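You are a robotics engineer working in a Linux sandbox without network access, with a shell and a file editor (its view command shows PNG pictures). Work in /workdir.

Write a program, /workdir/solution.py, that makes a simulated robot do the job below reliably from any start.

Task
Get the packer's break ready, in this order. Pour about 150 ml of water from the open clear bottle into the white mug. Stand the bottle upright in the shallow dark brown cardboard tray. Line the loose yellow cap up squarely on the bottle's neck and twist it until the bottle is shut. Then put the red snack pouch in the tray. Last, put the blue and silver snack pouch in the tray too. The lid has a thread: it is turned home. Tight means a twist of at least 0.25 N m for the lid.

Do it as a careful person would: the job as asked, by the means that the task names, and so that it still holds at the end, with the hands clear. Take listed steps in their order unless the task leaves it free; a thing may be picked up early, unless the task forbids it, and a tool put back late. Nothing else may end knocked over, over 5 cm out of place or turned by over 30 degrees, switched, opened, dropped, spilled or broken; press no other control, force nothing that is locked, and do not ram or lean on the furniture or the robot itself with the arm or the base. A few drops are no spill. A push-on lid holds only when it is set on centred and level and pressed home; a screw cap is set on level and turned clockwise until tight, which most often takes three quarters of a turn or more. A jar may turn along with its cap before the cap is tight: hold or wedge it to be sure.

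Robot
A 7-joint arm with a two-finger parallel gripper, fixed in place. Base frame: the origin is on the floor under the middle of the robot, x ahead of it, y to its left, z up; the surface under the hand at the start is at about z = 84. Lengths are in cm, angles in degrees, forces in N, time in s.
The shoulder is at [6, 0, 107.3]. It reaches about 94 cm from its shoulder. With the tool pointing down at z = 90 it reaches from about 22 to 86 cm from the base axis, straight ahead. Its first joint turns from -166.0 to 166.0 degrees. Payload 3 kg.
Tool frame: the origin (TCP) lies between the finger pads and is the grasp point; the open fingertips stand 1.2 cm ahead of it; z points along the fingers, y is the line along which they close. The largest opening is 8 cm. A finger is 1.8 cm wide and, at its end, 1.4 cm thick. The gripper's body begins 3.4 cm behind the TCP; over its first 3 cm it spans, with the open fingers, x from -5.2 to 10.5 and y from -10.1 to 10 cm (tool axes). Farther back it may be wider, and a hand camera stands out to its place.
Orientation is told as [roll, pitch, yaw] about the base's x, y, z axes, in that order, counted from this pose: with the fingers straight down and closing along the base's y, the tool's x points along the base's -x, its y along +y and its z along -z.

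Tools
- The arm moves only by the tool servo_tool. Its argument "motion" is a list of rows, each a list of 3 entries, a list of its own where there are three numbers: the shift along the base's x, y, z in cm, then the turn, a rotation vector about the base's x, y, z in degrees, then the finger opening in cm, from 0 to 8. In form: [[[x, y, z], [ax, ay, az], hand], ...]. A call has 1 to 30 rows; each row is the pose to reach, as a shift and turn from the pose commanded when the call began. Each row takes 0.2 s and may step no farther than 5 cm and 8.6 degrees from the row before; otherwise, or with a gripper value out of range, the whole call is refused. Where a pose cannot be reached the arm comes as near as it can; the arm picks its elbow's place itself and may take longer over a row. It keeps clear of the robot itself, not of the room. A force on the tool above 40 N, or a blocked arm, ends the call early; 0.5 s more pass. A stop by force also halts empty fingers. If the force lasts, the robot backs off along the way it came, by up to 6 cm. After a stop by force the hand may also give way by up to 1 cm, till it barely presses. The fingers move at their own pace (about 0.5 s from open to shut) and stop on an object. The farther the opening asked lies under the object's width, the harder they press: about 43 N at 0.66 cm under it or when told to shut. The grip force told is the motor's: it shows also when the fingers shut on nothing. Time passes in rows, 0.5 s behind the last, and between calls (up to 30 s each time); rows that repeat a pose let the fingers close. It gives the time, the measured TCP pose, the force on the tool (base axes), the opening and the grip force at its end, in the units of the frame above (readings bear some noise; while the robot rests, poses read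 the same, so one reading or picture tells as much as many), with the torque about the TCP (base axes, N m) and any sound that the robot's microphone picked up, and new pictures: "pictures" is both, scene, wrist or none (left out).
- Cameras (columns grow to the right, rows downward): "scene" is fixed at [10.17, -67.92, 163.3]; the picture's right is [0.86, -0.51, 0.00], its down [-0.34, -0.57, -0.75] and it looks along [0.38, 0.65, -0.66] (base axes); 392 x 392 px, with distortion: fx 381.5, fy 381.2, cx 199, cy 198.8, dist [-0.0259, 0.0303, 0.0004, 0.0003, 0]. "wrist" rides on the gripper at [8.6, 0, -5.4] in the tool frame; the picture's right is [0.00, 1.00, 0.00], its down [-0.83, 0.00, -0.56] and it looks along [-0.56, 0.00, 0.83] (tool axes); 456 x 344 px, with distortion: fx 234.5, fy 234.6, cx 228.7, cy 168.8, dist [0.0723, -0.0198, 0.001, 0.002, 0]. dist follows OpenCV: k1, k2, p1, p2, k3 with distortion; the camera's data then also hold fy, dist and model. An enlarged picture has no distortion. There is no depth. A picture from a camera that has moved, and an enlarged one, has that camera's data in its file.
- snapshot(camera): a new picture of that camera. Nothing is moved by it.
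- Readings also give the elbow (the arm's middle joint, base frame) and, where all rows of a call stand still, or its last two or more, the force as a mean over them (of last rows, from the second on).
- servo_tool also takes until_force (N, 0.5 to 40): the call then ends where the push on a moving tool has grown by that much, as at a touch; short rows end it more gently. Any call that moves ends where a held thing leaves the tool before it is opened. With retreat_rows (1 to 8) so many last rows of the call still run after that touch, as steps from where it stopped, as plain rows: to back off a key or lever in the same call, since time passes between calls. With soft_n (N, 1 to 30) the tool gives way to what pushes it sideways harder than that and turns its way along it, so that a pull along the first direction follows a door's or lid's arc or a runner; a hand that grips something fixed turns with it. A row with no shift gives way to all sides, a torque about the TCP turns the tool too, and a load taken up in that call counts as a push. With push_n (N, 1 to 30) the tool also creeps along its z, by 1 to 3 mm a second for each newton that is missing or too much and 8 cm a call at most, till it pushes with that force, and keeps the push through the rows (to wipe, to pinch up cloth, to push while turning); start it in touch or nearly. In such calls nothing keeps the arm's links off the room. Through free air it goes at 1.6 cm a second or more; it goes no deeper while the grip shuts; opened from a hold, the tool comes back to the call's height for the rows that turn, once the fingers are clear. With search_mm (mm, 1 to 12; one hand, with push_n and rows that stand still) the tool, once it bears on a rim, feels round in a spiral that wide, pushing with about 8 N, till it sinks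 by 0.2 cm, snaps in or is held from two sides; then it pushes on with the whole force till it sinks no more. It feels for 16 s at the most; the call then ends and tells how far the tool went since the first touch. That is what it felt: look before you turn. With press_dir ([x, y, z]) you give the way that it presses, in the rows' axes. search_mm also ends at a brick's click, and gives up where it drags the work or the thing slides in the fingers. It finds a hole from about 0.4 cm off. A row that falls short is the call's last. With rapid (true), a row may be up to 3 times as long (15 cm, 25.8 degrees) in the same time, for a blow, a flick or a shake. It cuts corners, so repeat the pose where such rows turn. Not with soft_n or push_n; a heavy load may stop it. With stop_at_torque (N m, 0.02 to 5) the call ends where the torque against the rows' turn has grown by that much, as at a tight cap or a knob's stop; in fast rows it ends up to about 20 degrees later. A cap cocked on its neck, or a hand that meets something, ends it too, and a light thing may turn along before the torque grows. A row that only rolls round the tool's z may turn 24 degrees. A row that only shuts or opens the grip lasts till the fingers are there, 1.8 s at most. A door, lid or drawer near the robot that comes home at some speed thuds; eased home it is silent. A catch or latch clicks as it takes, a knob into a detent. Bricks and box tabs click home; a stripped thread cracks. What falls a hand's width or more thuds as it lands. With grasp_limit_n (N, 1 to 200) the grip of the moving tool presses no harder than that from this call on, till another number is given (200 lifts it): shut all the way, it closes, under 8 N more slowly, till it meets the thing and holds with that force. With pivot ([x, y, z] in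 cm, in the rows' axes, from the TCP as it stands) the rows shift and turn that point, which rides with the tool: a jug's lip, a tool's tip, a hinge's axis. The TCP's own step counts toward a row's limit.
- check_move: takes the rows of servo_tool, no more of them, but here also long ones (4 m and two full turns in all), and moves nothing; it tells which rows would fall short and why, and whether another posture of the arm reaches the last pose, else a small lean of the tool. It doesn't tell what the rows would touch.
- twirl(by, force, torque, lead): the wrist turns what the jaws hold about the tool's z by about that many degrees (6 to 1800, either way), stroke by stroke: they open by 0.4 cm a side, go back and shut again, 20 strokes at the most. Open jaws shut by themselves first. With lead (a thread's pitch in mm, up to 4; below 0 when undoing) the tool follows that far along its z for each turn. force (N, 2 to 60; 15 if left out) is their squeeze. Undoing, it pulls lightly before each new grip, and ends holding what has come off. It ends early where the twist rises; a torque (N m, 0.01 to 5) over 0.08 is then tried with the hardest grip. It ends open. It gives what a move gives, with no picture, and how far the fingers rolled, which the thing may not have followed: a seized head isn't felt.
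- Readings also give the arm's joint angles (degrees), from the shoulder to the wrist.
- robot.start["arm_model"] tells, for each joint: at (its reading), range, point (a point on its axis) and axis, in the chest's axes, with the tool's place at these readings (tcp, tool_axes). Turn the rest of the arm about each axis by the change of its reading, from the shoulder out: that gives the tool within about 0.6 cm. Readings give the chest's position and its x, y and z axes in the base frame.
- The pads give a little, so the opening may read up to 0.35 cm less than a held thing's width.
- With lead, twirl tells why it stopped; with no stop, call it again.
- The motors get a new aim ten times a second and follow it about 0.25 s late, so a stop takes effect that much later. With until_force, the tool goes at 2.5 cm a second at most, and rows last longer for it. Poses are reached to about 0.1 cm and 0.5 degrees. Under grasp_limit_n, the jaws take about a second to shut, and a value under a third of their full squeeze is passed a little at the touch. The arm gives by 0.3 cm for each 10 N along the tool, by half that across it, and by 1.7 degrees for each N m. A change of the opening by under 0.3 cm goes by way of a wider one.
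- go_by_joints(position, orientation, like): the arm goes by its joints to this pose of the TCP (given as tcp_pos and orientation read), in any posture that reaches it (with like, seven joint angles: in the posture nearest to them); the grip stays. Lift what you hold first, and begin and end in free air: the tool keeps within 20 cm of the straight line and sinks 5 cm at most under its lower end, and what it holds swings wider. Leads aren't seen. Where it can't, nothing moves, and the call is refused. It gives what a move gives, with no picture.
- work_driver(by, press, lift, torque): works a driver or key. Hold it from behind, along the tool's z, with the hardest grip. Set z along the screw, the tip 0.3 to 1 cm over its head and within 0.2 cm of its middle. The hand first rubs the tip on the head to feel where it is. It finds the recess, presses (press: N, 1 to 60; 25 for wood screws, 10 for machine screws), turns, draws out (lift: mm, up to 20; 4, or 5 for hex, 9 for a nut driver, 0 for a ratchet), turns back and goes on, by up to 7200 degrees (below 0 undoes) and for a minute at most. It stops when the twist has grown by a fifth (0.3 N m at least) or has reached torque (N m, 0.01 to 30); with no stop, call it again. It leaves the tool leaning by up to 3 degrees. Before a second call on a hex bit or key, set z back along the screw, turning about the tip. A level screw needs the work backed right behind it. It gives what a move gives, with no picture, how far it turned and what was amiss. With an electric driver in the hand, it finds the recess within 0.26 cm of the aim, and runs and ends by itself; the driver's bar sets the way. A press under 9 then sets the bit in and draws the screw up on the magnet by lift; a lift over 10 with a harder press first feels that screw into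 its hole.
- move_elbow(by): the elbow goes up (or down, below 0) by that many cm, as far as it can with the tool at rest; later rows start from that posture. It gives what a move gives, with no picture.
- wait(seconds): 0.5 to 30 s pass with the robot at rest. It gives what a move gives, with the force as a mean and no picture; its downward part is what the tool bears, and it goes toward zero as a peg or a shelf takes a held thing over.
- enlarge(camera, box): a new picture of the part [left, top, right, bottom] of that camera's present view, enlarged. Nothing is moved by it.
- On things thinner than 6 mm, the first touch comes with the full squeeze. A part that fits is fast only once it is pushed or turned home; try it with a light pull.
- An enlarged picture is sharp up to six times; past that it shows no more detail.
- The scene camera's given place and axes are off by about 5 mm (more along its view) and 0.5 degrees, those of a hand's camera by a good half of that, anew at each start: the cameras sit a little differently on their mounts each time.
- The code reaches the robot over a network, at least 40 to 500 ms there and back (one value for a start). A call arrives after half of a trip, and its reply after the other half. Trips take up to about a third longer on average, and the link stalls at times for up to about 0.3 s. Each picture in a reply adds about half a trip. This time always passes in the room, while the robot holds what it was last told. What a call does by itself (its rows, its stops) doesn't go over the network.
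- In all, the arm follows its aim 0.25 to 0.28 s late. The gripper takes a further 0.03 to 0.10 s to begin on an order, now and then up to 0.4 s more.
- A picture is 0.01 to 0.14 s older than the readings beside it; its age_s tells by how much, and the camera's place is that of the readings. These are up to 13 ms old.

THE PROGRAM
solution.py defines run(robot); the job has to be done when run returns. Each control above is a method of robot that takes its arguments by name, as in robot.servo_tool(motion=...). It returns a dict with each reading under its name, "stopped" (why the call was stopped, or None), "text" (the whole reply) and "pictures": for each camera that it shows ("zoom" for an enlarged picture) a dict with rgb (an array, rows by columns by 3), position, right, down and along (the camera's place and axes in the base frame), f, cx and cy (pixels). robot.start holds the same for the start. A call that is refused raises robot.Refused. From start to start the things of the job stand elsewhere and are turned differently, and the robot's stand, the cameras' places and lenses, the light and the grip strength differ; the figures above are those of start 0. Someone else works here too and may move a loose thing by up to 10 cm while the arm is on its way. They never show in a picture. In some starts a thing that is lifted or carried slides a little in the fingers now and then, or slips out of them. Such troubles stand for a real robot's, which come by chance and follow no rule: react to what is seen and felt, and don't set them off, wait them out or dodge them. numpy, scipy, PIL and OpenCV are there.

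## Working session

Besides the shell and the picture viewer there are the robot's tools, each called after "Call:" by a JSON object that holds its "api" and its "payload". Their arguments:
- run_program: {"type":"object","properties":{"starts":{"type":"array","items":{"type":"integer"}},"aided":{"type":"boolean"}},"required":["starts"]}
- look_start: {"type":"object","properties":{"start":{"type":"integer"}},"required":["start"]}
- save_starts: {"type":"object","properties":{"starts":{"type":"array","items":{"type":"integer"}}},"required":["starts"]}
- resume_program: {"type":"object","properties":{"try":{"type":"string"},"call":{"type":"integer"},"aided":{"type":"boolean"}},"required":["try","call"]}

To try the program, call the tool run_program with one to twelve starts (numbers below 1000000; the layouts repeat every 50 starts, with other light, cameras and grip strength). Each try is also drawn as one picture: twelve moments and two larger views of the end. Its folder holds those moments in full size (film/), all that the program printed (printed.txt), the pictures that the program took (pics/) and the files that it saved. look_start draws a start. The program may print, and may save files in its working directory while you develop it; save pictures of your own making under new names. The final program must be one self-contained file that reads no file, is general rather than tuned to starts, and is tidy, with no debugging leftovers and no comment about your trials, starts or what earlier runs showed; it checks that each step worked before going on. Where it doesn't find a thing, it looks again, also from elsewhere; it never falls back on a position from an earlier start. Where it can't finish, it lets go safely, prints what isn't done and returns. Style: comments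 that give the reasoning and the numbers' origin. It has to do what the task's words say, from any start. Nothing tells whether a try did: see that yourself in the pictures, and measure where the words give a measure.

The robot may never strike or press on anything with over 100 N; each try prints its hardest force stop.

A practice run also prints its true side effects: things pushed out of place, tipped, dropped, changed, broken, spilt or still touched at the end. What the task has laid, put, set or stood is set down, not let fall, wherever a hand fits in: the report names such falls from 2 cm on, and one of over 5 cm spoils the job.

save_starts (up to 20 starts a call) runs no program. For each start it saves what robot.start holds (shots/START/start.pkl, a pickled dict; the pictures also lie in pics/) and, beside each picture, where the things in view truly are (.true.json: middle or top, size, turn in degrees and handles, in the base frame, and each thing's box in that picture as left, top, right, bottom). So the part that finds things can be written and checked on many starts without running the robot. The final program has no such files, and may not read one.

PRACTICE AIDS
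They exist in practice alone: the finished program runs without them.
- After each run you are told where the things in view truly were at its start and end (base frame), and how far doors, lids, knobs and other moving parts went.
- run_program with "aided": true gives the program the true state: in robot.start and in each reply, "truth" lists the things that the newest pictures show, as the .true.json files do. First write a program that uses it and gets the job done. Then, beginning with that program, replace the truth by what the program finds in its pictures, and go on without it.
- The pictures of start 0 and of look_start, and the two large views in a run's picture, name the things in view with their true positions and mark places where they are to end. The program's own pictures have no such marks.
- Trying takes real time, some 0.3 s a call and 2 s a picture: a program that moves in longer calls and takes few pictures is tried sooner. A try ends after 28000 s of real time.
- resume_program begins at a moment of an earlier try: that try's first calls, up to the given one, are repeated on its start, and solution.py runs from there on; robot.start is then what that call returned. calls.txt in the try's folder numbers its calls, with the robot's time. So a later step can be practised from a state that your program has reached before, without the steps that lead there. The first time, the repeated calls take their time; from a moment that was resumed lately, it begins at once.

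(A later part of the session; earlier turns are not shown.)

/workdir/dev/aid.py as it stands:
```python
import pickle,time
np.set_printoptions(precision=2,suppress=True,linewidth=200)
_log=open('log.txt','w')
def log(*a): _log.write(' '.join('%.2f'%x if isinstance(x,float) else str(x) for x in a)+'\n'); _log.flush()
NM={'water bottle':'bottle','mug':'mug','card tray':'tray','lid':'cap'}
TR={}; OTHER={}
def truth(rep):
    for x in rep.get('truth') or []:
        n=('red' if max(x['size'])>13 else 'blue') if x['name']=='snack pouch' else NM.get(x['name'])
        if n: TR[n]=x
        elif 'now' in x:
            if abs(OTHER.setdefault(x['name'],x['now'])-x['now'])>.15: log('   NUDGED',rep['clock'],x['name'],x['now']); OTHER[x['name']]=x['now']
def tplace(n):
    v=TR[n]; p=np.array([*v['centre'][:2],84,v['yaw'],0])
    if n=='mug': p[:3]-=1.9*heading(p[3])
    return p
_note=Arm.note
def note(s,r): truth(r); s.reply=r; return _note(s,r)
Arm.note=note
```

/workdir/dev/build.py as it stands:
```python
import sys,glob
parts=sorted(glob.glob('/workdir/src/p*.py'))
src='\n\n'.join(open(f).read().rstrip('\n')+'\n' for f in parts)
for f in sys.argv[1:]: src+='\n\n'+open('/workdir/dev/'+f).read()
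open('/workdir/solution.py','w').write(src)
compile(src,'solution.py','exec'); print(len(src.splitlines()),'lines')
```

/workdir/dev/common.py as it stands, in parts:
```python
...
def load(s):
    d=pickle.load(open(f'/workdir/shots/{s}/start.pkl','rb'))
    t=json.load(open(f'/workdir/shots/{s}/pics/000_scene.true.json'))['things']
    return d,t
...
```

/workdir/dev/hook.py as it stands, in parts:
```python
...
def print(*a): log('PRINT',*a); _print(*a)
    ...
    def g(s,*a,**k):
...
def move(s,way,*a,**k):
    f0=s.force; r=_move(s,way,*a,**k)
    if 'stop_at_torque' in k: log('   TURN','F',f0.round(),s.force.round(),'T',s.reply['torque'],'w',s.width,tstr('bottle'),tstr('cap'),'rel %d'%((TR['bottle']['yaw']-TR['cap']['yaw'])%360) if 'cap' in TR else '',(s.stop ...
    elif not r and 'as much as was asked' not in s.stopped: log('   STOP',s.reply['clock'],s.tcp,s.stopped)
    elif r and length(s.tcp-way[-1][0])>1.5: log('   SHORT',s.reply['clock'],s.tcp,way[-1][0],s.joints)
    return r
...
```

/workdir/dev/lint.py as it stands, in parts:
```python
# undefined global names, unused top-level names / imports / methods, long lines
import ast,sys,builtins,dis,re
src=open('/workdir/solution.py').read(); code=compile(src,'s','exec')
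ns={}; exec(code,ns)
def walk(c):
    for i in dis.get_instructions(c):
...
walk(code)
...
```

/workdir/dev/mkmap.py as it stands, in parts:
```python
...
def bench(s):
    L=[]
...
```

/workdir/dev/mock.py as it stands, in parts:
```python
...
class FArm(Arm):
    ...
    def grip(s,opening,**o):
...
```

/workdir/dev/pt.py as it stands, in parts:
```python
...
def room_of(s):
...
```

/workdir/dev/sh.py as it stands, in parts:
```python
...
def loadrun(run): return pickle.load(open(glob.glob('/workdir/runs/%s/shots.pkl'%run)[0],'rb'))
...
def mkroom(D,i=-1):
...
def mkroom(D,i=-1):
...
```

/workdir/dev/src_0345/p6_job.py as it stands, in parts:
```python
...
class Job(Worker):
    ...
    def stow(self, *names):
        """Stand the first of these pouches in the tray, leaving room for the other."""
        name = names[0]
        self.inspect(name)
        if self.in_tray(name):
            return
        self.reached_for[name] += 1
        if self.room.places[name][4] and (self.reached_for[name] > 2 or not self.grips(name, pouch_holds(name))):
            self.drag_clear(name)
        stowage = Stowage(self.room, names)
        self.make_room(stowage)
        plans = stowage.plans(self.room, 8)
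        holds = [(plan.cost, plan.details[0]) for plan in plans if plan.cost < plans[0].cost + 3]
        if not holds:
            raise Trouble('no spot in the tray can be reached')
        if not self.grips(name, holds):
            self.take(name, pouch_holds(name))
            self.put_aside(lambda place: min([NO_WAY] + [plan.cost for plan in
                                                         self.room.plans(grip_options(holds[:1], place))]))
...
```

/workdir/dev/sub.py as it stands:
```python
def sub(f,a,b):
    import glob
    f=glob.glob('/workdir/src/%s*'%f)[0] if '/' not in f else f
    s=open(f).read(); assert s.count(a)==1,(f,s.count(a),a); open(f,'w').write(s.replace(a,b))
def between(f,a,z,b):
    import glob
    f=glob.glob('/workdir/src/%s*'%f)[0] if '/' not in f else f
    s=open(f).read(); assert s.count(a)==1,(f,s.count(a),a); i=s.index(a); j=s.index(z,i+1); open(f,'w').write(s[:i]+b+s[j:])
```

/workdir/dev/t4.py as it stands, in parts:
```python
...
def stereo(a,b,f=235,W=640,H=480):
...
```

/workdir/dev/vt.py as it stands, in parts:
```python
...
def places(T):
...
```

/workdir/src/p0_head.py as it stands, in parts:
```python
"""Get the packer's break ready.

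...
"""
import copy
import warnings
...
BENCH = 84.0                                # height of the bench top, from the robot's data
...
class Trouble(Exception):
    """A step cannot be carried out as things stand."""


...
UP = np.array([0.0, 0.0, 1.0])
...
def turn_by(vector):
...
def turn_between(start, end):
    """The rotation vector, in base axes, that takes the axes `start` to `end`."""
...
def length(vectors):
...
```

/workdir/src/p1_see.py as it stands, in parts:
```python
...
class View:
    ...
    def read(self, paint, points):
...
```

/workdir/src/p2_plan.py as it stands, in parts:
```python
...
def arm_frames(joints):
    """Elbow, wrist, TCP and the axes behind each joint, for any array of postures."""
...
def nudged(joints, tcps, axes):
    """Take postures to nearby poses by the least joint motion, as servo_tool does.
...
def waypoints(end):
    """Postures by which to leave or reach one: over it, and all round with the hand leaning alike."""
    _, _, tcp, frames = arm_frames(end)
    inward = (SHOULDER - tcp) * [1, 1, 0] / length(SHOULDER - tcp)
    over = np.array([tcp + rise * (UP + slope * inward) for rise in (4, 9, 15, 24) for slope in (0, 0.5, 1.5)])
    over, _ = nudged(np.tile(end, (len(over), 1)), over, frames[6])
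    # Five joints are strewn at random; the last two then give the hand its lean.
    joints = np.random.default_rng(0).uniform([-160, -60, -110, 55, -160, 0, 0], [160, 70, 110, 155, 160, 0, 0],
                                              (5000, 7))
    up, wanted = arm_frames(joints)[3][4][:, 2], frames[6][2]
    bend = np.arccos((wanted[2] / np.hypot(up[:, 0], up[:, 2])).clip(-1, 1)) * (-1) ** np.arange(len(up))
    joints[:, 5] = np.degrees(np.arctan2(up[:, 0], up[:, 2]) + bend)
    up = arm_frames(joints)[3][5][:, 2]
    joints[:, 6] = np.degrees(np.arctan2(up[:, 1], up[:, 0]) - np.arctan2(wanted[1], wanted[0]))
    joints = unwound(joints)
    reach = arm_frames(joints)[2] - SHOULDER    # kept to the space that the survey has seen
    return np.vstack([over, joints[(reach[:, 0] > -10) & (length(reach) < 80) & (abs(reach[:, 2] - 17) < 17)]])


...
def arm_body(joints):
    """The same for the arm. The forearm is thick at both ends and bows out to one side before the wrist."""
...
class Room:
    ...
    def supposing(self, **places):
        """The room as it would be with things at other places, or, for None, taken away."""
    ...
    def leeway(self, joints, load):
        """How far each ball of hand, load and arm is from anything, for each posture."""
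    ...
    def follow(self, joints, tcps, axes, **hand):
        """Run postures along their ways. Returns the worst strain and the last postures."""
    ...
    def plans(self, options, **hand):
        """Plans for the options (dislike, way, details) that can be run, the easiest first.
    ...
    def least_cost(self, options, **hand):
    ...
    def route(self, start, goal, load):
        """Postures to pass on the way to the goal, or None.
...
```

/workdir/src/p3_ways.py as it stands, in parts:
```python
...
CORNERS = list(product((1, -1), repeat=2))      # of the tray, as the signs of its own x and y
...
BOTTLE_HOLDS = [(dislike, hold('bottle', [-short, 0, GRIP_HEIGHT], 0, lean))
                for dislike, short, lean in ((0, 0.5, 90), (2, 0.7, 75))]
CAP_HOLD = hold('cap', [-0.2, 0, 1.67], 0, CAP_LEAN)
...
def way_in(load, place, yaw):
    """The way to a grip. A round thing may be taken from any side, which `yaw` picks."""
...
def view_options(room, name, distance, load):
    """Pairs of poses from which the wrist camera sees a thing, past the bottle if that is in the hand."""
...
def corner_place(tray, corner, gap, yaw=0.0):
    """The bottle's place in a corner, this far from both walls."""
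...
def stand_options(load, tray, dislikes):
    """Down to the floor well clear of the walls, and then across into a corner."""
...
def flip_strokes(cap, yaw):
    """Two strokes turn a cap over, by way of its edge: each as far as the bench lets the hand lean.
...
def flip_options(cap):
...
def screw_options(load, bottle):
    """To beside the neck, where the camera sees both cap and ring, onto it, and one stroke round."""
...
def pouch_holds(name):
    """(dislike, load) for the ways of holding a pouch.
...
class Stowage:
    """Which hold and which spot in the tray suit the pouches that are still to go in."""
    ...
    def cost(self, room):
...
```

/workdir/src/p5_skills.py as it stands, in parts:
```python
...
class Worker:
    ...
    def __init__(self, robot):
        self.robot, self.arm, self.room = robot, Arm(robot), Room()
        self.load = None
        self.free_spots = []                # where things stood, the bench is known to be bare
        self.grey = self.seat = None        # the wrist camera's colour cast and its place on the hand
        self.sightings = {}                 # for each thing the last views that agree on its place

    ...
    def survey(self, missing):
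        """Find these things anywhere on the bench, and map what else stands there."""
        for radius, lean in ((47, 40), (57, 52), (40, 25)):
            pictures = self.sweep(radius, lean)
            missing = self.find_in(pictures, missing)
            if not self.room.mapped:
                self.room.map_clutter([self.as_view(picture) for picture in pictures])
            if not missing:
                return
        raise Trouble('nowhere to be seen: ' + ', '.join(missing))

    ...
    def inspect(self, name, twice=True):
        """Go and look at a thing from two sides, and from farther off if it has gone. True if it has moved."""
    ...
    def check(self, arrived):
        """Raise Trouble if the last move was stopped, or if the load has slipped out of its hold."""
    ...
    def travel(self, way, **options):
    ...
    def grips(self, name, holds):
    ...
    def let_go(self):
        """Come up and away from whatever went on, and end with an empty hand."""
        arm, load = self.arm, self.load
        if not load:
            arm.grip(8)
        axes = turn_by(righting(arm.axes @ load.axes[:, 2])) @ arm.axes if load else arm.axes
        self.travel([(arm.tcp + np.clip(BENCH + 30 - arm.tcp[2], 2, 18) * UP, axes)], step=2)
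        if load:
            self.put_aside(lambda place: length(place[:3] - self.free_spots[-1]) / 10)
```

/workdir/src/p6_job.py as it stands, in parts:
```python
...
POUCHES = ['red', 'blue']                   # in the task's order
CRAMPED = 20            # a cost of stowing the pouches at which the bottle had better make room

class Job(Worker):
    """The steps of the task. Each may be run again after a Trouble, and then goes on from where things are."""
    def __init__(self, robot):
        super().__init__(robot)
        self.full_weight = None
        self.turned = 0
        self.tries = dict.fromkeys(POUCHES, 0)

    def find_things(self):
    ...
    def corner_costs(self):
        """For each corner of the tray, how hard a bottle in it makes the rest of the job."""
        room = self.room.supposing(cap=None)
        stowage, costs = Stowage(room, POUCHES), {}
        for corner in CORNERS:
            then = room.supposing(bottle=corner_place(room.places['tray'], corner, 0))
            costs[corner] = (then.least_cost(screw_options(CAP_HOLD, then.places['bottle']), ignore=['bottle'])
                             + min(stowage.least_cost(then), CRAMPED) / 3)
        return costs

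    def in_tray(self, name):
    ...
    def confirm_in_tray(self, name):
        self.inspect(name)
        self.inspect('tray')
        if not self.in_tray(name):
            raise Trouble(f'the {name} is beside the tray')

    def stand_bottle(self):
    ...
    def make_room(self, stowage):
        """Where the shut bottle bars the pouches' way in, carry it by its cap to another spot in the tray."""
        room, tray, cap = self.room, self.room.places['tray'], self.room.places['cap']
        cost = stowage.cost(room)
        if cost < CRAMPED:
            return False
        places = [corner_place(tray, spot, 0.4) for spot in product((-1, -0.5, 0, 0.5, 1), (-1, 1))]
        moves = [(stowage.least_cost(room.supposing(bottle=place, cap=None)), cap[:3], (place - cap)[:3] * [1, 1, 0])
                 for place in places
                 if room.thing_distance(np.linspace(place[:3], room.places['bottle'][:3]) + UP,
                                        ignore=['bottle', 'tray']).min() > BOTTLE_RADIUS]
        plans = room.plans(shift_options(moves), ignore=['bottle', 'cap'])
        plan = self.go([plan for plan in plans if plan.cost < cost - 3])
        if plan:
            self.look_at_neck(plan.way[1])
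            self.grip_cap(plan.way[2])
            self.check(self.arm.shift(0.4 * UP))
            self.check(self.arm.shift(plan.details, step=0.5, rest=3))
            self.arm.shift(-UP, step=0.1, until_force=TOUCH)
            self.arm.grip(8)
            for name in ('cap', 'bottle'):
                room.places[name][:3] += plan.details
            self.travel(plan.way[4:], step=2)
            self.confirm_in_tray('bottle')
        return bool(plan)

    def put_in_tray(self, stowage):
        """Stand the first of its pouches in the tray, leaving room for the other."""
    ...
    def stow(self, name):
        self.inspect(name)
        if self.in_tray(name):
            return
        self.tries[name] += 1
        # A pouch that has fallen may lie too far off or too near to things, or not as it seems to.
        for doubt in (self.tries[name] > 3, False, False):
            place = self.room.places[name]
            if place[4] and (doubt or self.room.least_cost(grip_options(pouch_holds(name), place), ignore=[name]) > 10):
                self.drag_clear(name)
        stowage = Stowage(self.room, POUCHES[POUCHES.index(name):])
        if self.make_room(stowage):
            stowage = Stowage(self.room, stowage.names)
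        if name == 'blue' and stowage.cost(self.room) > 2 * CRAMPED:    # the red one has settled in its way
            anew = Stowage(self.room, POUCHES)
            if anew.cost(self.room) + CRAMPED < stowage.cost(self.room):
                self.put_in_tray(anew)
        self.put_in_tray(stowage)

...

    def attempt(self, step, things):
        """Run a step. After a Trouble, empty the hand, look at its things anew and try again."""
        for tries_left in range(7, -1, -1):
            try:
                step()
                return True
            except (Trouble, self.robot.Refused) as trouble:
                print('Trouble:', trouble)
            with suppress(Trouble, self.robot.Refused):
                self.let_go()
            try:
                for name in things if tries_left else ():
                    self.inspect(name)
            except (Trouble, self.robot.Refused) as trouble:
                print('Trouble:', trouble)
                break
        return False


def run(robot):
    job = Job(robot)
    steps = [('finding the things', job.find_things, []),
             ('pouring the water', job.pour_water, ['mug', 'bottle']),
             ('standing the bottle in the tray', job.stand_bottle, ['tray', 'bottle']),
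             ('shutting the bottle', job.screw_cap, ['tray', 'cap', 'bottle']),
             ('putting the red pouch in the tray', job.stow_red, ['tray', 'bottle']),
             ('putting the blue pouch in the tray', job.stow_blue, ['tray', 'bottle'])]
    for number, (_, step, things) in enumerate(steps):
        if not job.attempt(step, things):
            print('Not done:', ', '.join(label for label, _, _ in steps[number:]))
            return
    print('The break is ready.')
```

```bash
cd /workdir; grep -n "PRINT\|lift\|set_down(10\|inspect(red\|inspect(blue\|check_hold\|SOUND" runs/037_start423/log.txt | sed 's/  */ /g' | cut -c1-150 | head -60; sed -n 46,53p runs/037_start424/log.txt | sed 's/  */ /g' | cut -c1-200; grep -n "check_hold" runs/037_start424/log.txt runs/037_start426/log.txt | sed 's/  */ /g' | cut -c1-200
```

```text
12: 106 lift() -> None w5.98 sq28 foot[46.01 37.06 96.1 ] bottle[45.9, 37.3, 106.7] y-55 t1 
18: 119 check_hold([0. 0. 3.]) -> None w5.98 sq27 foot[46.72 10.14 99.8 ] bottle[46.8, 10.3, 110.3] y-116 t1 
33: 294 check_hold([0. 0. 3.]) -> None w5.90 sq27 foot[60.49 49.13 96.31] bottle[60.4, 49.2, 106.8] y-15 t0 
34: 300 set_down(10) -> 84.51 w5.90 sq27 foot[60.79 48.99 84.51] bottle[60.7, 49.0, 95.1] y-15 t0 
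47: 353 lift() -> None w3.06 sq27 foot[22.66 43.88 95.96] cap[22.6, 43.8, 96.6] y-45 t0 
52: 371 check_hold([0.97 0.26 0. ]) -> None w3.06 sq27 foot[ 56.49 46.17 107.2 ] cap[56.5, 46.2, 107.9] y90 t0 
74:<red 0.50 #45> 486 inspect(red) -> False [ 40.04 61.94 84. 293.03 0. ] ERR -0.06 0.04 5 cpu4
81:PRINT Trouble: the red is not in the fingers
89:<red 0.71 #55> 580 inspect(red) -> True [ 40.53 62.02 86.3 103.7 90. ] ERR -6.37 -1.88 -178 tilt93 cpu5
90: 580 inspect(red) -> True [ 40.53 62.02 86.3 103.7 90. ] ERR -6.37 -1.88 -178 tilt93 cpu10
93:<red 0.65 #57> 620 inspect(red) -> True [ 30.69 51.83 86.3 103.72 90. ] ERR -6.01 -2.17 178 tilt94 cpu4
105: 723 lift() -> None w4.58 sq27 foot[29.86 51.55 98.65] red[36.4, 54.3, 98.6] y-72 t93 
108: 742 set_down(10) -> 84.53 w4.47 sq24 foot[59.45 52.89 84.53] red[58.9, 53.0, 91.5] y50 t3 
110:<red 0.49 #67> 753 inspect(red) -> True [58.56 52.83 84.4 28.07 0. ] ERR -0.04 0.13 -11 
116:<blu 0.91 #71> 769 inspect(blue) -> False [ 55.59 15.79 84. 202.34 0. ] ERR -0.21 -0.21 -6 cpu4
121: 813 lift() -> None w3.97 sq27 foot[55.7 15.67 96.11] blue[55.6, 14.5, 102.0] y-119 t7 
123:PRINT Trouble: the blue is not in the fingers
130:<red 0.51 #79> 840 inspect(red) -> False [58.49 53.03 84.4 39.99 0. ] ERR -0.11 0.33 0 cpu4
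134:<blu 0.44 #83> 860 inspect(blue) -> True [ 56.4 29.76 84. 300.06 0. ] ERR 1.20 -3.04 121 tilt90 cpu9
141:<blu 0.75 #88> 922 inspect(blue) -> False [ 54.91 26.84 86.3 177.7 90. ] ERR -0.29 -5.96 -1 tilt90 cpu5
142: 922 inspect(blue) -> True [ 54.91 26.84 86.3 177.7 90. ] ERR -0.29 -5.96 -1 tilt90 cpu11
145:<blu 0.75 #90> 931 inspect(blue) -> False [ 54.73 26.95 86.3 176.4 90. ] ERR -0.47 -5.85 -2 tilt90 cpu5
146:PRINT Trouble: no clear way to the blue
153:<red 0.60 #96> 962 inspect(red) -> False [58.48 52.79 84.4 43.26 0. ] ERR -0.12 0.09 3 cpu4
156:<blu 0.72 #98> 972 inspect(blue) -> False [ 54.89 27.01 86.3 177.51 90. ] ERR -0.31 -5.79 -1 tilt90 cpu5
159:<blu 0.70 #100> 1006 inspect(blue) -> True [ 57.7 20.25 86.3 184.56 90. ] ERR 0.60 -6.25 0 tilt90 cpu5
165:PRINT Trouble: the hand met something short of the blue
172:<red 0.59 #108> 1070 inspect(red) -> False [58.66 52.75 84.4 40.85 0. ] ERR 0.06 0.05 0 cpu5
176:<blu 0.73 #110> 1081 inspect(blue) -> False [ 57.55 20.92 86.3 184.62 90. ] ERR 0.45 -5.58 0 tilt90 cpu9
183:PRINT Trouble: the hand met something short of the blue
190:<red 0.62 #118> 1154 inspect(red) -> False [58.53 52.73 84.4 37.16 0. ] ERR -0.07 0.03 -2 cpu5
194:<blu 0.73 #120> 1165 inspect(blue) -> False [ 57.57 20.9 86.3 184.4 90. ] ERR 0.47 -5.60 0 tilt90 cpu9
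202:PRINT Trouble: the blue is not in the fingers
209:<red 0.62 #128> 1245 inspect(red) -> False [58.54 52.77 84.4 36.83 0. ] ERR -0.06 0.07 -3 cpu4
213:<blu 0.67 #132> 1268 inspect(blue) -> False [ 56.23 24.74 84. 124.34 0. ] ERR -0.07 0.04 -5 cpu6
214: 1268 inspect(blue) -> True [ 56.23 24.74 84. 124.34 0. ] ERR -0.07 0.04 -5 cpu12
220:PRINT Trouble: the blue is not in the fingers
227:<red 0.49 #140> 1336 inspect(red) -> False [58.64 53.01 84.4 37.33 0. ] ERR 0.04 0.31 -2 cpu3
230:<blu 0.82 #142> 1346 inspect(blue) -> True [ 55.57 27.39 84. 133.33 0. ] ERR 0.17 -0.01 3 cpu4
235: 1389 lift() -> None w5.98 sq27 foot[55.61 27.3 95.97] blue[55.6, 27.3, 101.5] y130 t0 
238: 1401 set_down(10) -> 84.39 w5.98 sq27 foot[62.02 47.85 84.39] blue[62.0, 47.9, 89.9] y13 t1 
240:<blu 0.56 #147> 1410 inspect(blue) -> False [62.01 47.9 84.4 9.66 0. ] ERR 0.01 -0.00 -3 cpu4
245:PRINT The break is ready.
<0.65 #31> 327 still_there(cap) -> True [29.68 43.82 84. 0. 0. ] ERR -0.02 0.02 0 
<0.76 #32> 328 still_there(cap) -> True [29.7 43.81 84. 0. 0. ] ERR -0.00 0.01 0 
 336 lift() -> None w3.06 sq37 foot[29.66 43.86 96.06] cap[29.7, 43.9, 96.7] y-45 t0 
~ SOUND 341.80 heard thud
~ POSTURE 341.80 [ 55. 5. -8. 101. -1. 40. -177.] [ 54. 5. -6. 102. -3. 40. -174.] the held thing left the tool; the commanded pose is now the measured one
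PRINT Trouble: the cap is not in the fingers
 345 let_go() -> None 
~ 349 go([112]) -> Plan(1.5 None q[ 59 27 -2 91 -59 36 -96]) 
runs/037_start424/log.txt:19: 111 check_hold([0. 0. 3.]) -> None w6.03 sq37 foot[56.48 28.71 99.7 ] bottle[56.4, 28.9, 110.3] y-121 t0 
runs/037_start424/log.txt:34: 284 check_hold([0. 0. 3.]) -> None w5.99 sq35 foot[59.62 60.22 95.75] bottle[59.8, 59.9, 106.5] y55 t0 
runs/037_start426/log.txt:19: 120 check_hold([0. 0. 3.]) -> None w5.95 sq24 foot[39.48 27.6 99.71] bottle[39.5, 27.8, 110.3] y61 t0 
runs/037_start426/log.txt:34: 294 check_hold([0. 0. 3.]) -> None w5.93 sq23 foot[70.59 43.59 96.29] bottle[70.4, 43.7, 106.8] y120 t1 
runs/037_start426/log.txt:53: 363 check_hold([0.87 0.5 0. ]) -> None w3.09 sq24 foot[ 66.98 39.59 107.29] cap[67.0, 39.6, 108.0] y120 t0 
```

```bash
cd /workdir; sed -n 46,50p runs/038_start530/log.txt | sed 's/  */ /g' | cut -c1-200; grep -n "^.* 29[0-9]\.\| 30[0-2]\." runs/038_start530/calls.txt | head; cd dev; cat > t48.py <<'E'
from sh import *
import time
D=loadrun('038_start530'); r=mkroom(D,65); cap=r.places['cap']; print(cap)
P=r.plans(flip_options(cap),ignore=['cap']); 
import re
l=open('/workdir/runs/038_start530/log.txt').read().splitlines()[46]; yaw=int(re.search(r'Plan\(\S+ (-?\d+)',l).group(1)); q=np.array(re.search(r'q\[(.*)\]',l).group(1).split(),float); print(yaw,q)
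way=way_in(CAP_HOLD,cap,yaw)+sum(flip_strokes(cap,yaw),[]); way.append((way[-1][0]+18*UP,way[-1][1]))
for t,a in way:
    _,_,t0,f=arm_frames(q); rv=turn_between(f[6],a)
    for k in np.linspace(0,1,11)[1:]: q=nudged(q[None],(t0+k*(t-t0))[None],(turn_by(k*rv)@f[6])[None])[0][0]
    print(t.round(1),q.round(),r.leeway(q[None],None).min().round(1),r.leeway(q[None],None).argmin())
P=r.plans(view_options(r,'cap',24,None)); t=time.time(); print(r.route(q,P[0].joints,None),time.time()-t)
E
python3 t48.py
```

```text
<cap 0.43 #62> 245 inspect(cap) -> True [12.98 44.79 84. 0. 0. ] ERR -0.22 0.29 0 tilt180 
~~~~ 258 go([7]) -> Plan(5.1 15 q[-21 36 119 142 -69 76 -60]) 
<0.51 #63> 259 still_there(cap) -> True [13.17 44.26 84. 0. 0. ] ERR -0.03 -0.24 0 tilt180 
<0.53 #64> 262 still_there(cap) -> True [13.1 44.31 84. 0. 0. ] ERR -0.10 -0.19 0 tilt180 
<0.68 #65> 264 still_there(cap) -> True [13.09 44.31 84. 0. 0. ] ERR -0.11 -0.19 0 tilt180 
162:162 290.1 s servo_tool
163:163 291.1 s servo_tool
164:164 292.1 s servo_tool
165:165 294.7 s servo_tool
[13.1  44.31 84.    0.    0.  ]
15 [-21.  36. 119. 142. -69.  76. -60.]
[ 12.9  44.3 103.7] [-22.  37. 120. 143. -69.  77. -60.] 5.1 27
[12.9 44.3 97.7] [-17.  31. 110. 146. -73.  68. -55.] 5.4 27
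[12.9 44.3 92.7] [ -7.  25.  98. 147. -76.  60. -50.] 5.7 27
[12.9 44.3 87.7] [  9.  25.  79. 146. -83.  57. -43.] 2.8 0
[12.9 44.3 85.7] [ 14.  28.  73. 145. -86.  58. -41.] 0.9 2
[13.6 44.4 86.2] [ -8.  63.  77. 133. -43.  60. -92.] 1.4 0
[13.6 44.4 85.6] [ -7.  64.  77. 133. -44.  59. -92.] 0.9 0
[13.6 44.4 87.8] [ -9.  63.  80. 133. -42.  61. -92.] 2.8 2
[12.8 44.2 87.9] [ -4.  36.  83. 144. -67.  50. -64.] 2.9 2
[12.2 44.1 87.4] [ 31.  24.  67. 146. -91.  74. -29.] 2.1 19
[12.2 44.1 85.8] [ 34.  27.  64. 145. -93.  76. -27.] 0.5 19
[14.  44.5 86.4] [ -7.  61.  77. 133. -40.  59. -95.] 1.5 16
[14.  44.5 85.8] [ -7.  61.  76. 133. -40.  59. -95.] 1.0 16
[14.  44.5 87. ] [ -8.  61.  78. 133. -39.  60. -95.] 2.2 16
[13.6 44.4 87.6] [ -2.  33.  81. 144. -65.  46. -66.] 2.7 2
[13.  44.3 87.7] [ 26.  20.  69. 146. -88.  66. -33.] 2.8 2
[13.  44.3 85.2] [ 30.  26.  63. 145. -92.  69. -30.] 0.5 19
[ 13.   44.3 103.2] [ 35. -29.  57. 150. -38.  40. -75.] 0.2 32
None 2.735328435897827
```

```bash
cd /workdir/dev; cat >> t48.py <<'E'
print(r.leeway(q[None],None).round(1)); g=P[0].joints; print(g.round(),r.leeway(g[None],None).round(1))
C=np.vstack([waypoints(q),waypoints(g)]); d=length(C-q); print((d<110).sum())
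for c in C[np.argsort(d)[:40]]:
    Q=np.linspace(q,c,30); L=r.leeway(Q,None); print(c.round(),L.min().round(1),L.min(0).argmin(),L[-1].min().round(1))
E
python3 t48.py | tail -44
```

```text
None 1.9089555740356445
[[17.  18.2 17.  18.2 17.4 19.9 19.5 19.4 19.5 19.9 19.3 17.9 20.5 20.3 20.5 21.  21.3 24.  25.3 17.4 23.7 22.9 21.3 20.6 18.2 16.4  0.6  6.1 14.6  9.4  4.3  1.7  0.2]]
[ 51.   8.  53. 129. -48.  83. -37.] [[13.  14.7 13.  14.7 13.4 15.5 16.2 16.1 16.2 16.5 16.5 12.4 15.4 17.1 17.1 17.1 23.  22.5 21.7 13.9 20.5 16.6 13.4 12.1 16.5 19.1  3.5  6.7 21.  14.3 11.2  7.7  3. ]]
133
[ 40. -32.  51. 149. -33.  44. -82.] -0.1 32 -0.1
[ 45. -36.  49. 152. -31.  44. -83.] 0.2 32 0.4
[ 45. -35.  46. 145. -30.  49. -89.] -1.4 32 -1.4
[ 52. -42.  44. 158. -28.  45. -86.] 0.2 32 0.5
[ 53. -43.  40. 152. -27.  50. -91.] 0.0 32 0.2
[ 48. -36.  41. 140. -29.  55. -95.] -3.1 32 -3.1
[ 52. -43.  53. 150. -15.  76. -68.] -5.7 30 -5.7
[ 45. -34.  54. 135. -21.  82. -69.] -3.4 31 -3.4
[ 48. -15.  56. 140. -33.  76. -49.] -2.0 26 -2.0
[ 46. -18.  56. 134. -30.  80. -56.] -2.8 32 -2.8
[  55.  -52.   37.  150.  -21.   57. -102.] -1.3 30 -1.3
[  49.  -37.   37.  129.  -26.   64. -103.] -5.3 32 -5.3
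[-10. -18.  52. 140. -57.  20. -90.] -2.3 26 -0.6
[-10. -18.  52. 140. -57.  20. -90.] -2.3 26 -0.6
[ 42. -31.  17. 139. -42.  78. -76.] -2.8 32 -0.2
[ 42. -31.  17. 139. -42.  81. -73.] -2.8 32 -0.2
[ 42. -12.  58. 121. -35.  89. -59.] -5.1 32 -5.1
[ 48.  -3.  55. 132. -41.  81. -44.] -2.2 26 -1.1
[  64.  -63.   37.  164.  -16.   57. -100.] -1.0 29 -1.0
[ 47. -47.  47. 132. -17.  90. -83.] -4.8 30 -4.8
[ 47.  -5.  56. 126. -39.  86. -50.] -2.9 32 -2.6
[ 12. -33.   6. 155. -67.  29. -90.] -0.7 26 -0.1
[ 12. -33.   6. 155. -67.  29. -90.] -0.7 26 -0.1
[ 36. -20.  61. 112. -30.  94. -71.] -6.7 32 -6.7
[ 49.   2.  54. 128. -44.  84. -43.] -2.2 26 0.3
[  58.  -59.   30.  143.  -19.   70. -112.] -4.7 25 -4.7
[  23.   -5.   44.  100.  -45.   65. -103.] -3.4 32 2.9
[ 66. -59.  23. 154. -69.  14. -90.] -2.3 25 -2.3
[ 66. -59.  23. 154. -69.  14. -90.] -2.3 25 -2.3
[ 23.  -5.  44. 100. -45.  70. -98.] -3.4 32 2.9
[ 60. -67.  45. 157.  -7.  87. -85.] -5.8 29 -5.8
[ 21.  10.  40. 119. -82.  20. -90.] -2.3 26 3.7
[ 21.  10.  40. 119. -82.  20. -90.] -2.3 26 3.7
[  39.   -1.   51.  111.  -36.   28. -132.] -3.2 32 1.8
[  39.   -1.   51.  111.  -36.   26. -133.] -3.2 32 1.8
[ 52. -14.  -5. 126. -58.  53. -90.] -2.1 32 4.1
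[ 52. -14.  -5. 126. -58.  53. -90.] -2.1 32 4.1
[-32. -40.  80. 132. -24.  37. -90.] -3.2 26 -1.8
[-32. -40.  80. 132. -24.  37. -90.] -3.2 26 -1.8
[-16. -29.  76. 134. -61.  -7. -90.] -0.6 26 0.1
```

```bash
cd /workdir/dev; python3 - <<'E'
from sub import *
sub('p2','"""Postures by which to leave or reach one: over it, and all round with the hand leaning alike."""','"""Postures by which to leave or reach one: over it, beside it, and all round with the hand leaning alike."""')
sub('p2',"    # Five joints are strewn","    beside = end + np.vstack([angle * np.eye(7)[:4] for angle in (-45, -15, 15, 45)])   # these free the elbow\n    # Five joints are strewn")
sub('p2',"    return np.vstack([over, joints[(reach[:, 0] > -10) & (length(reach) < 80) & (abs(reach[:, 2] - 17) < 17)]])","    seen = (reach[:, 0] > -10) & (length(reach) < 80) & (abs(reach[:, 2] - 17) < 17)\n    return np.vstack([over, beside, joints[seen]])")
E
sed -i '/^print(r.leeway/,$d' t48.py; python3 t48.py | tail -5
```

```text
[13.6 44.4 87.6] [ -2.  33.  81. 144. -65.  46. -66.] 2.7 2
[13.  44.3 87.7] [ 26.  20.  69. 146. -88.  66. -33.] 2.8 2
[13.  44.3 85.2] [ 30.  26.  63. 145. -92.  69. -30.] 0.5 19
[ 13.   44.3 103.2] [ 35. -29.  57. 150. -38.  40. -75.] 0.2 32
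None 1.4312539100646973
```

```bash
cd /workdir/dev; cat >> t48.py <<'E'
print(arm_body(q[None]))
for k in range(5):
  for a in(-45,-15,15,45):
    c=q+a*np.eye(7)[k]; Q=np.linspace(q,c,30); L=r.leeway(Q,None); print(k,a,L.min().round(1),L.min(0).argmin(),L[-1].min().round(1),arm_frames(c)[2].round())
E
python3 t48.py | tail -28; sed -n 53,57p ../runs/038_start530/log.txt | cut -c1-100;
```

```text
None 1.468256950378418
(array([[[ -7.48,  -1.  , 137.03],
        [ -3.44,  -0.7 , 128.11],
        [  2.36,  33.01, 119.54],
        [ -2.29,  29.54, 113.33],
        [ -4.71,  22.74, 120.32],
        [ -4.39,  17.98, 130.96],
        [ -7.06,  11.49, 136.6 ]]]), array([8. , 8. , 6. , 5.5, 4.5, 6. , 6.5]))
0 -45 -1.0 26 -1.0 [ 42.  26. 103.]
0 -15 -0.9 26 -0.9 [ 24.  41. 103.]
0 15 -2.3 31 -2.3 [  1.  45. 103.]
0 45 -5.6 30 -2.8 [-20.  36. 103.]
1 -45 -5.8 30 -5.8 [  8.  41. 126.]
1 -15 -2.9 31 -2.9 [ 13.  44. 111.]
1 15 -2.4 26 -2.3 [11. 43. 95.]
1 45 -3.7 2 -3.7 [ 3. 37. 82.]
2 -45 -1.1 32 1.5 [ 40.  30. 111.]
2 -15 -1.0 32 -1.0 [ 23.  42. 107.]
2 15 -4.1 31 -4.1 [ 3. 44. 99.]
2 45 -7.4 31 -4.2 [-13.  36.  88.]
3 -45 -7.3 32 -7.3 [ -5.  59. 143.]
3 -15 -2.1 32 -2.1 [  8.  53. 115.]
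3 15 0.2 32 0.6 [17. 33. 94.]
3 45 -9.8 29 -9.8 [21.  3. 84.]
4 -45 0.2 32 0.2 [ 14.  47. 107.]
4 -15 0.2 32 0.2 [ 14.  45. 104.]
4 15 0.2 32 0.2 [ 12.  44. 102.]
4 45 0.2 32 0.2 [  9.  43. 100.]
  295  go([194]) -> None  cpu100
  295  go([160]) -> None  cpu124
  295  go([113]) -> None  cpu125
~~~~~~~~~~~~~~~<cap 0.84 #80>  362  survey([1]) -> None seat [ 0.25  0.17 -0.2   0.67]
     mug [30.12 26.48 84.   -2.12  0.  ] ERR 0.02 0.25 1
```

```bash
cd /workdir/dev; cat > x.py <<'E'
from sub import *
sub('p2','"""Postures by which to leave or reach one: over it, beside it, and all round with the hand leaning alike."""','"""Postures by which to leave or reach one: over it, and all round with the hand leaning alike."""')
sub('p2',"    beside = end + np.vstack([angle * np.eye(7)[:4] for angle in (-45, -15, 15, 45)])   # these free the elbow\n","")
sub('p2',"[over, beside, joints[seen]]","[over, joints[seen]]")
between('p0','"""Get the packer','import copy','''"""Get the packer's break ready: pour the water, shut the bottle in the tray, add the two pouches.

The wrist camera first sweeps over the bench. Things are found by fitting their known shapes to
their colours in several views; all else that stands there is mapped by stereo. For each step many
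ways of the hand are listed, and a model of arm and room picks the one with the most room to spare,
with an eye to the steps that follow. Since someone may move things, each is looked at again on the
way to it. Each step is checked by sight or touch, and is taken up anew if that shows trouble.

Lengths are in cm, angles in degrees, forces in N, all in the robot's base frame.
"""
''')
sub('p0','''    """A step cannot be carried out as things stand."""
''','''    """A step cannot be carried out as things stand, but is worth another try."""


class GiveUp(Exception):
    """The job cannot be finished."""
''')
sub('p5',"raise Trouble('nowhere to be seen: '","raise GiveUp('nowhere to be seen: '")
sub('p5',"""        self.load = None
        self.free_spots""","""        self.load = None
        self.dropped = None                 # what slipped out of the fingers last
        self.free_spots""")
sub('p5',"""            self.load = None
            self.room.places[load.name]""","""            self.load, self.dropped = None, load.name
            self.room.places[load.name]""")
sub('p5',"""        self.travel([(arm.tcp + np.clip(BENCH + 30 - arm.tcp[2], 2, 18) * UP, axes)], step=2)
        if load:
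""","""        arm.move([(arm.tcp + np.clip(BENCH + 30 - arm.tcp[2], 2, 18) * UP, axes)], step=2)
        if load:
            self.check(arm.grip(0))
""")
sub('p6',"""        self.full_weight = None
        self.turned = 0
        self.tries = dict.fromkeys(POUCHES, 0)
""","""        self.full_weight = None                     # of the bottle, before any water was poured
        self.turned = 0                             # degrees that the cap has gone down the thread
        self.tries = dict.fromkeys(POUCHES, 0)      # how often each pouch has been gone for
""")
sub('p6',"""        self.inspect(name)
        if self.in_tray(name):
            return
        self.tries[name] += 1
""","""        \"\"\"Get a pouch into the tray, unless it is there.\"\"\"
        self.inspect(name)
        fell, self.dropped = self.dropped == name, None
        if self.in_tray(name):
            if fell and self.grips(name, pouch_holds(name)):    # it is to be set down, not let fall
                self.put_in_tray(Stowage(self.room, POUCHES[POUCHES.index(name):]))
            return
        self.tries[name] += 1
""")
f='/workdir/src/p6_job.py'; s=open(f).read(); i=s.index("    def attempt(")
open(f,'w').write(s[:i]+'''    def attempt(self, step, things):
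        """Run a step. After a Trouble, empty the hand, look at its things anew and try again."""
        for number in range(TRIES):
            try:
                if number:
                    self.let_go()
                    for name in things:
                        self.inspect(name)
                return step()
            except (Trouble, self.robot.Refused) as trouble:
                print('Trouble:', trouble)
        raise GiveUp(f'a step has failed {TRIES} times')


def run(robot):
    job = Job(robot)
    steps = [('finding the things', job.find_things, []),
             ('pouring the water', job.pour_water, ['mug', 'bottle']),
             ('standing the bottle in the tray', job.stand_bottle, ['tray', 'bottle']),
             ('shutting the bottle', job.screw_cap, ['tray', 'cap', 'bottle']),
             ('putting the red pouch in the tray', job.stow_red, ['tray', 'bottle']),
             ('putting the blue pouch in the tray', job.stow_blue, ['tray', 'bottle'])]
    for number, (_, step, things) in enumerate(steps):
        try:
            job.attempt(step, things)
        except GiveUp as reason:
            with suppress(Trouble, robot.Refused):
                job.let_go()
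            print(f'Given up ({reason}). Not done:', ', '.join(label for label, _, _ in steps[number:]))
            return
    print('The break is ready.')
''')
sub('p6',"CRAMPED = 20 ","TRIES = 8               # for each step\nCRAMPED = 20 ")
E
python3 x.py; cd ..; python3 dev/build.py; python3 dev/lint.py; grep -c "make_room" runs/03[67]*/log.txt | head -0; for f in runs/03[167]*/log.txt; do echo -n "$(echo $f | cut -d/ -f2):$(grep -B4 'make_room' $f | grep -c 'inspect(tray') "; done
```

```text
1876 lines
ATTR? self RESERVE 1056
031_start115:0 031_start127:1 031_start132:2 031_start135:0 031_start204:2 031_start217:2 036_start115:1 036_start135:6 036_start303:2 036_start306:2 036_start312:1 036_start316:2 036_start320:1 036_start338:6 037_start338:1 037_start418:1 037_start422:1 037_start423:2 037_start424:0 037_start426:1 037_start428:1 037_start429:1 037_start433:1 037_start434:1 037_start437:0 037_start439:1 
```

```bash
cd /workdir/dev; cat > x.py <<'E'
from sub import *
sub('p5',"self.dropped = None                 # what slipped out of the fingers last","self.dropped = set()                # what has slipped out of the fingers")
sub('p5',"            self.load, self.dropped = None, load.name\n","            self.load = None\n            self.dropped.add(load.name)\n")
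sub('p6',"        fell, self.dropped = self.dropped == name, None\n","        names, fell = POUCHES[POUCHES.index(name):], name in self.dropped\n        self.dropped.discard(name)\n")
sub('p6',"self.put_in_tray(Stowage(self.room, POUCHES[POUCHES.index(name):]))","self.put_in_tray(Stowage(self.room, names))")
sub('p6',"stowage = Stowage(self.room, POUCHES[POUCHES.index(name):])","stowage = Stowage(self.room, names)")
sub('p6',"stowage = Stowage(self.room, stowage.names)\n","stowage = Stowage(self.room, names)\n")
E
python3 x.py; cd ..; python3 dev/build.py; python3 dev/lint.py; python3 - <<'E'
import glob,re
for f in sorted(glob.glob('/workdir/runs/03[167]*/log.txt')):
    t=open(f).read()
    print(f.split('/')[3], len(re.findall(r'Plan\(\S+ \[[^\n]*\n[^\n]*still_there\(cap',t)),end=' | ')
E
python3 dev/build.py aid.py hook.py
```

```text
1878 lines
ATTR? self RESERVE 1056
031_start115 0 | 031_start127 1 | 031_start132 1 | 031_start135 0 | 031_start204 0 | 031_start217 1 | 036_start115 1 | 036_start135 6 | 036_start303 0 | 036_start306 0 | 036_start312 0 | 036_start316 0 | 036_start320 1 | 036_start338 6 | 037_start338 1 | 037_start418 0 | 037_start422 0 | 037_start423 1 | 037_start424 0 | 037_start426 0 | 037_start428 1 | 037_start429 0 | 037_start433 0 | 037_start434 0 | 037_start437 0 | 037_start439 0 | 1979 lines
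```

```bash
cd /workdir/dev; cat pt.py | head -30; cat > t49.py <<'E'
import os,sys
os.environ['OMP_NUM_THREADS']=os.environ['OPENBLAS_NUM_THREADS']='1'
exec(open('/workdir/dev/pt.py').read().split("if __name__")[0])
for n in map(int,sys.argv[1:]):
    room=room_of(n).supposing(cap=None,bottle=None); S=Stowage(room,['red','blue']); o=[]; tray=room.places['tray']
    for c in CORNERS:
        then=room.supposing(bottle=corner_place(tray,c,0))
        a=then.least_cost(screw_options(CAP_HOLD, then.places['bottle']), ignore=['bottle'])
        b=room.least_cost(stand_options(BOTTLE_HOLDS[0][1],tray,{c:0}),load=BOTTLE_HOLDS[0][1])
        o.append((b,a,S.cost(then)))
    o.sort(key=lambda x:x[0]+x[1]+min(x[2],20)/3)
    print(n,' | '.join('%3.0f %3.0f %3.0f'%x for x in o),'MR' if o[0][2]>=20 else '',flush=True)
E
(python3 t49.py $(seq 0 19) > m1.txt 2>&1 &); timeout 570 python3 t49.py $(seq 20 39) > m2.txt 2>&1; cat m1.txt m2.txt
```

```text
import sys,time,pickle
exec(''.join(open('/workdir/src/'+f).read() for f in ('p0_head.py','p1_see.py','p2_plan.py','p3_ways.py')))
np.set_printoptions(precision=1,suppress=True,linewidth=170)
L=pickle.load(open('/workdir/dev/lay.pkl','rb')); BM=np.load('/workdir/dev/benchmap.npy')
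def room_of(s):
    r=Room(); r.places={k:np.r_[v,0] for k,v in L[s].items()}; c=r.places['cap']
    P=BM@turn(2,c[3]+90).T; I=np.round(P[:,:2]+c[:2]-MAP_CORNER[:2]).astype(int); ok=((I>=0)&(I<MAP_SIZE[:2])).all(1)
    H=np.zeros(MAP_SIZE[:2]); np.maximum.at(H,tuple(I[ok].T),P[ok,2]); H=ndimage.median_filter(H,3)
    r.clutter=ndimage.distance_transform_edt(~(np.arange(MAP_SIZE[2])<H[...,None]))+.2
    return r
def f(P): return '%5.1f'%P[0].cost if P else ' NONE'


def hd(h): z=h.axes[2]; return '%d/%d'%(round(np.degrees(np.arctan2(-h.axes[1,0],h.axes[1,1]))),round(np.degrees(np.arccos(-z[2]))))
if __name__=='__main__':
  for s in map(int,sys.argv[1:]) if sys.argv[1:] else range(40):
    r=room_of(s); P=r.places; o=[]; t0=time.time(); BH=BOTTLE_HOLDS[0][1]; r=r.supposing(bottle=None)
    S=Stowage(r.supposing(cap=None),['red','blue']); o.append('%d,%d %.0fs'%(len(S.tables[0]),len(S.tables[1]),time.time()-t0))
    for c in [(1,1),(1,-1),(-1,1),(-1,-1)]:
        A=r.plans(stand_options(BH,P['tray'],{c:0}),load=BH)
        r2=r.supposing(bottle=corner_place(P['tray'],c,0),cap=None)
        B=r2.plans(screw_options(CAP_HOLD,r2.places['bottle']),ignore=['bottle'])
        t='[%4.1f'%(A[0].cost+B[0].cost) if A and B else '[--'
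        if A and B:
            C=S.choices(r2)
            t+=' %4.1f %s %s'%(C[0][0],hd(C[0][1]),((C[0][2][:3]-P['tray'][:3])@turn(2,P['tray'][3]))[:2].round().astype(int)*c) if C else ' NO'
        o.append(t+']')
    print('%2d'%s,' '.join(o),'%.0fs'%(time.time()-t0),flush=True)
0   3   2  13 |   4   2  17 |   3   3 104 |   3 100  11 
1   4   4  13 |   3   3 106 |   4 100  11 |   7 100  11 
2   3   1  12 |   3   2  11 |   4   2  10 |   3   3   9 
3   4   2  10 |   3   1  13 |   4   3  10 |   4   1  17 
4   3   2  11 |   3   1  16 |   4   2  11 |   4   1  15 
5   3   0  10 |   3   0  12 |   3   1   9 |   3   1   9 
6   3   3  12 |   4   2  13 |   4   3  15 |   4   2  24 
7   4   3 120 |   4   5  28 |   4 100  44 |   4 100  27 MR
8   3   2 134 |   3   2 136 | 100 100  14 | 100 100  14 MR
9   5   2 144 |   4   3  25 | 100 100  18 | 100 100  19 MR
10   3   1  23 |   3   2  20 |   5   2  19 |   6   3  19 MR
11   3   2  18 |   4   1  19 |   4   2  17 |   3   4  17 
12   4   1   9 |   4   2   9 |   3   2  13 |   3   2  20 
13   4   1  20 |   4   2  19 |   6   0  20 |   9   1  19 
14   3   2  11 |   4   2  11 |   4   4  10 |   4   5  10 
15   3   2 149 |   3   2  85 |   4 100  17 |   4 100  17 MR
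16   4   2  10 |   4   2  11 |   4   2  14 |   4   5  10 
17   3   1  13 |   3   1  11 |   3   2  11 |   3   2  10 
18   3   2  12 |   3   2  11 |   3   2  12 |   3   2  16 
19   4   2 200 |   4   2  25 |   4 100  24 |   5 100  23 MR
20   3   2 121 |   3   2  26 |   4 100  21 |   4 100  21 MR
21   4   4  26 |   4   5  26 |  19   3  32 |  15 100  24 MR
22   3   1  13 |   3   2  12 |   3   2  12 |   3   2  12 
23   3   2  15 |   3   2  17 |   3   2  17 |   3   1  25 
24   4   3  14 |   4   3  13 |   4   2 100 | 100   2  14 
25   3   2  15 |   5   2  26 |   8   1  72 | 100   1  14 
26   3   2  28 |   3   2  21 |   3   2  21 |   3   3  18 MR
27   3   2  66 |   3   2  43 |   3 100  13 |   4 100  14 MR
28   3   2  13 |   3   3  11 |   3   4  11 |   3   2 104 
29   3   0  13 |   3   0  15 |   3   1  13 |   3   2  14 
30   3   0  12 |   4   0  13 |   3   1  12 |   3   1  13 
31   3   0  10 |   3   0  10 |   3   1  10 |   3   1  10 
32   3   2  65 |   3   2  25 |   3 100  11 |   3 100  11 MR
33   3   3  11 |   3   3  13 |   3   2  20 |   3 100  10 
34   3   0  11 |   3   0  12 |   3   2   9 |   3   2   9 
35   4   2  30 |   4   2  58 |   4  14  15 |   3 100  13 MR
36   3   2  36 |   3   2  23 |   3   2  22 |   3   4  22 MR
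37   3   4  10 |   3   2  38 |   3   2  31 |   3 100  10 
38   3   2  48 |   3   2  38 |   3 100  13 |   4 100  14 MR
```

```bash
cd /workdir/dev; pkill -f t49.py; cat > x.py <<'E'
from sub import *
sub('p6','''"""For each corner of the tray, how hard a bottle in it makes the rest of the job."""''','''"""For each corner of the tray, how hard a bottle in it makes the rest of the job.

        The pouches count for less than the cap, since the shut bottle can still make room for them.
        """''')
sub('p6',"min(stowage.least_cost(then), CRAMPED) / 3","min(stowage.least_cost(then) / 3, CRAMPED)")
sub('p6',"if plan.cost < cost - 3])","if plan.cost < cost - 6])    # it must be worth the handling")
E
python3 x.py; cd ..; python3 dev/build.py; python3 dev/lint.py; python3 dev/build.py aid.py hook.py
```

```text
1881 lines
ATTR? self RESERVE 1056
1982 lines
```

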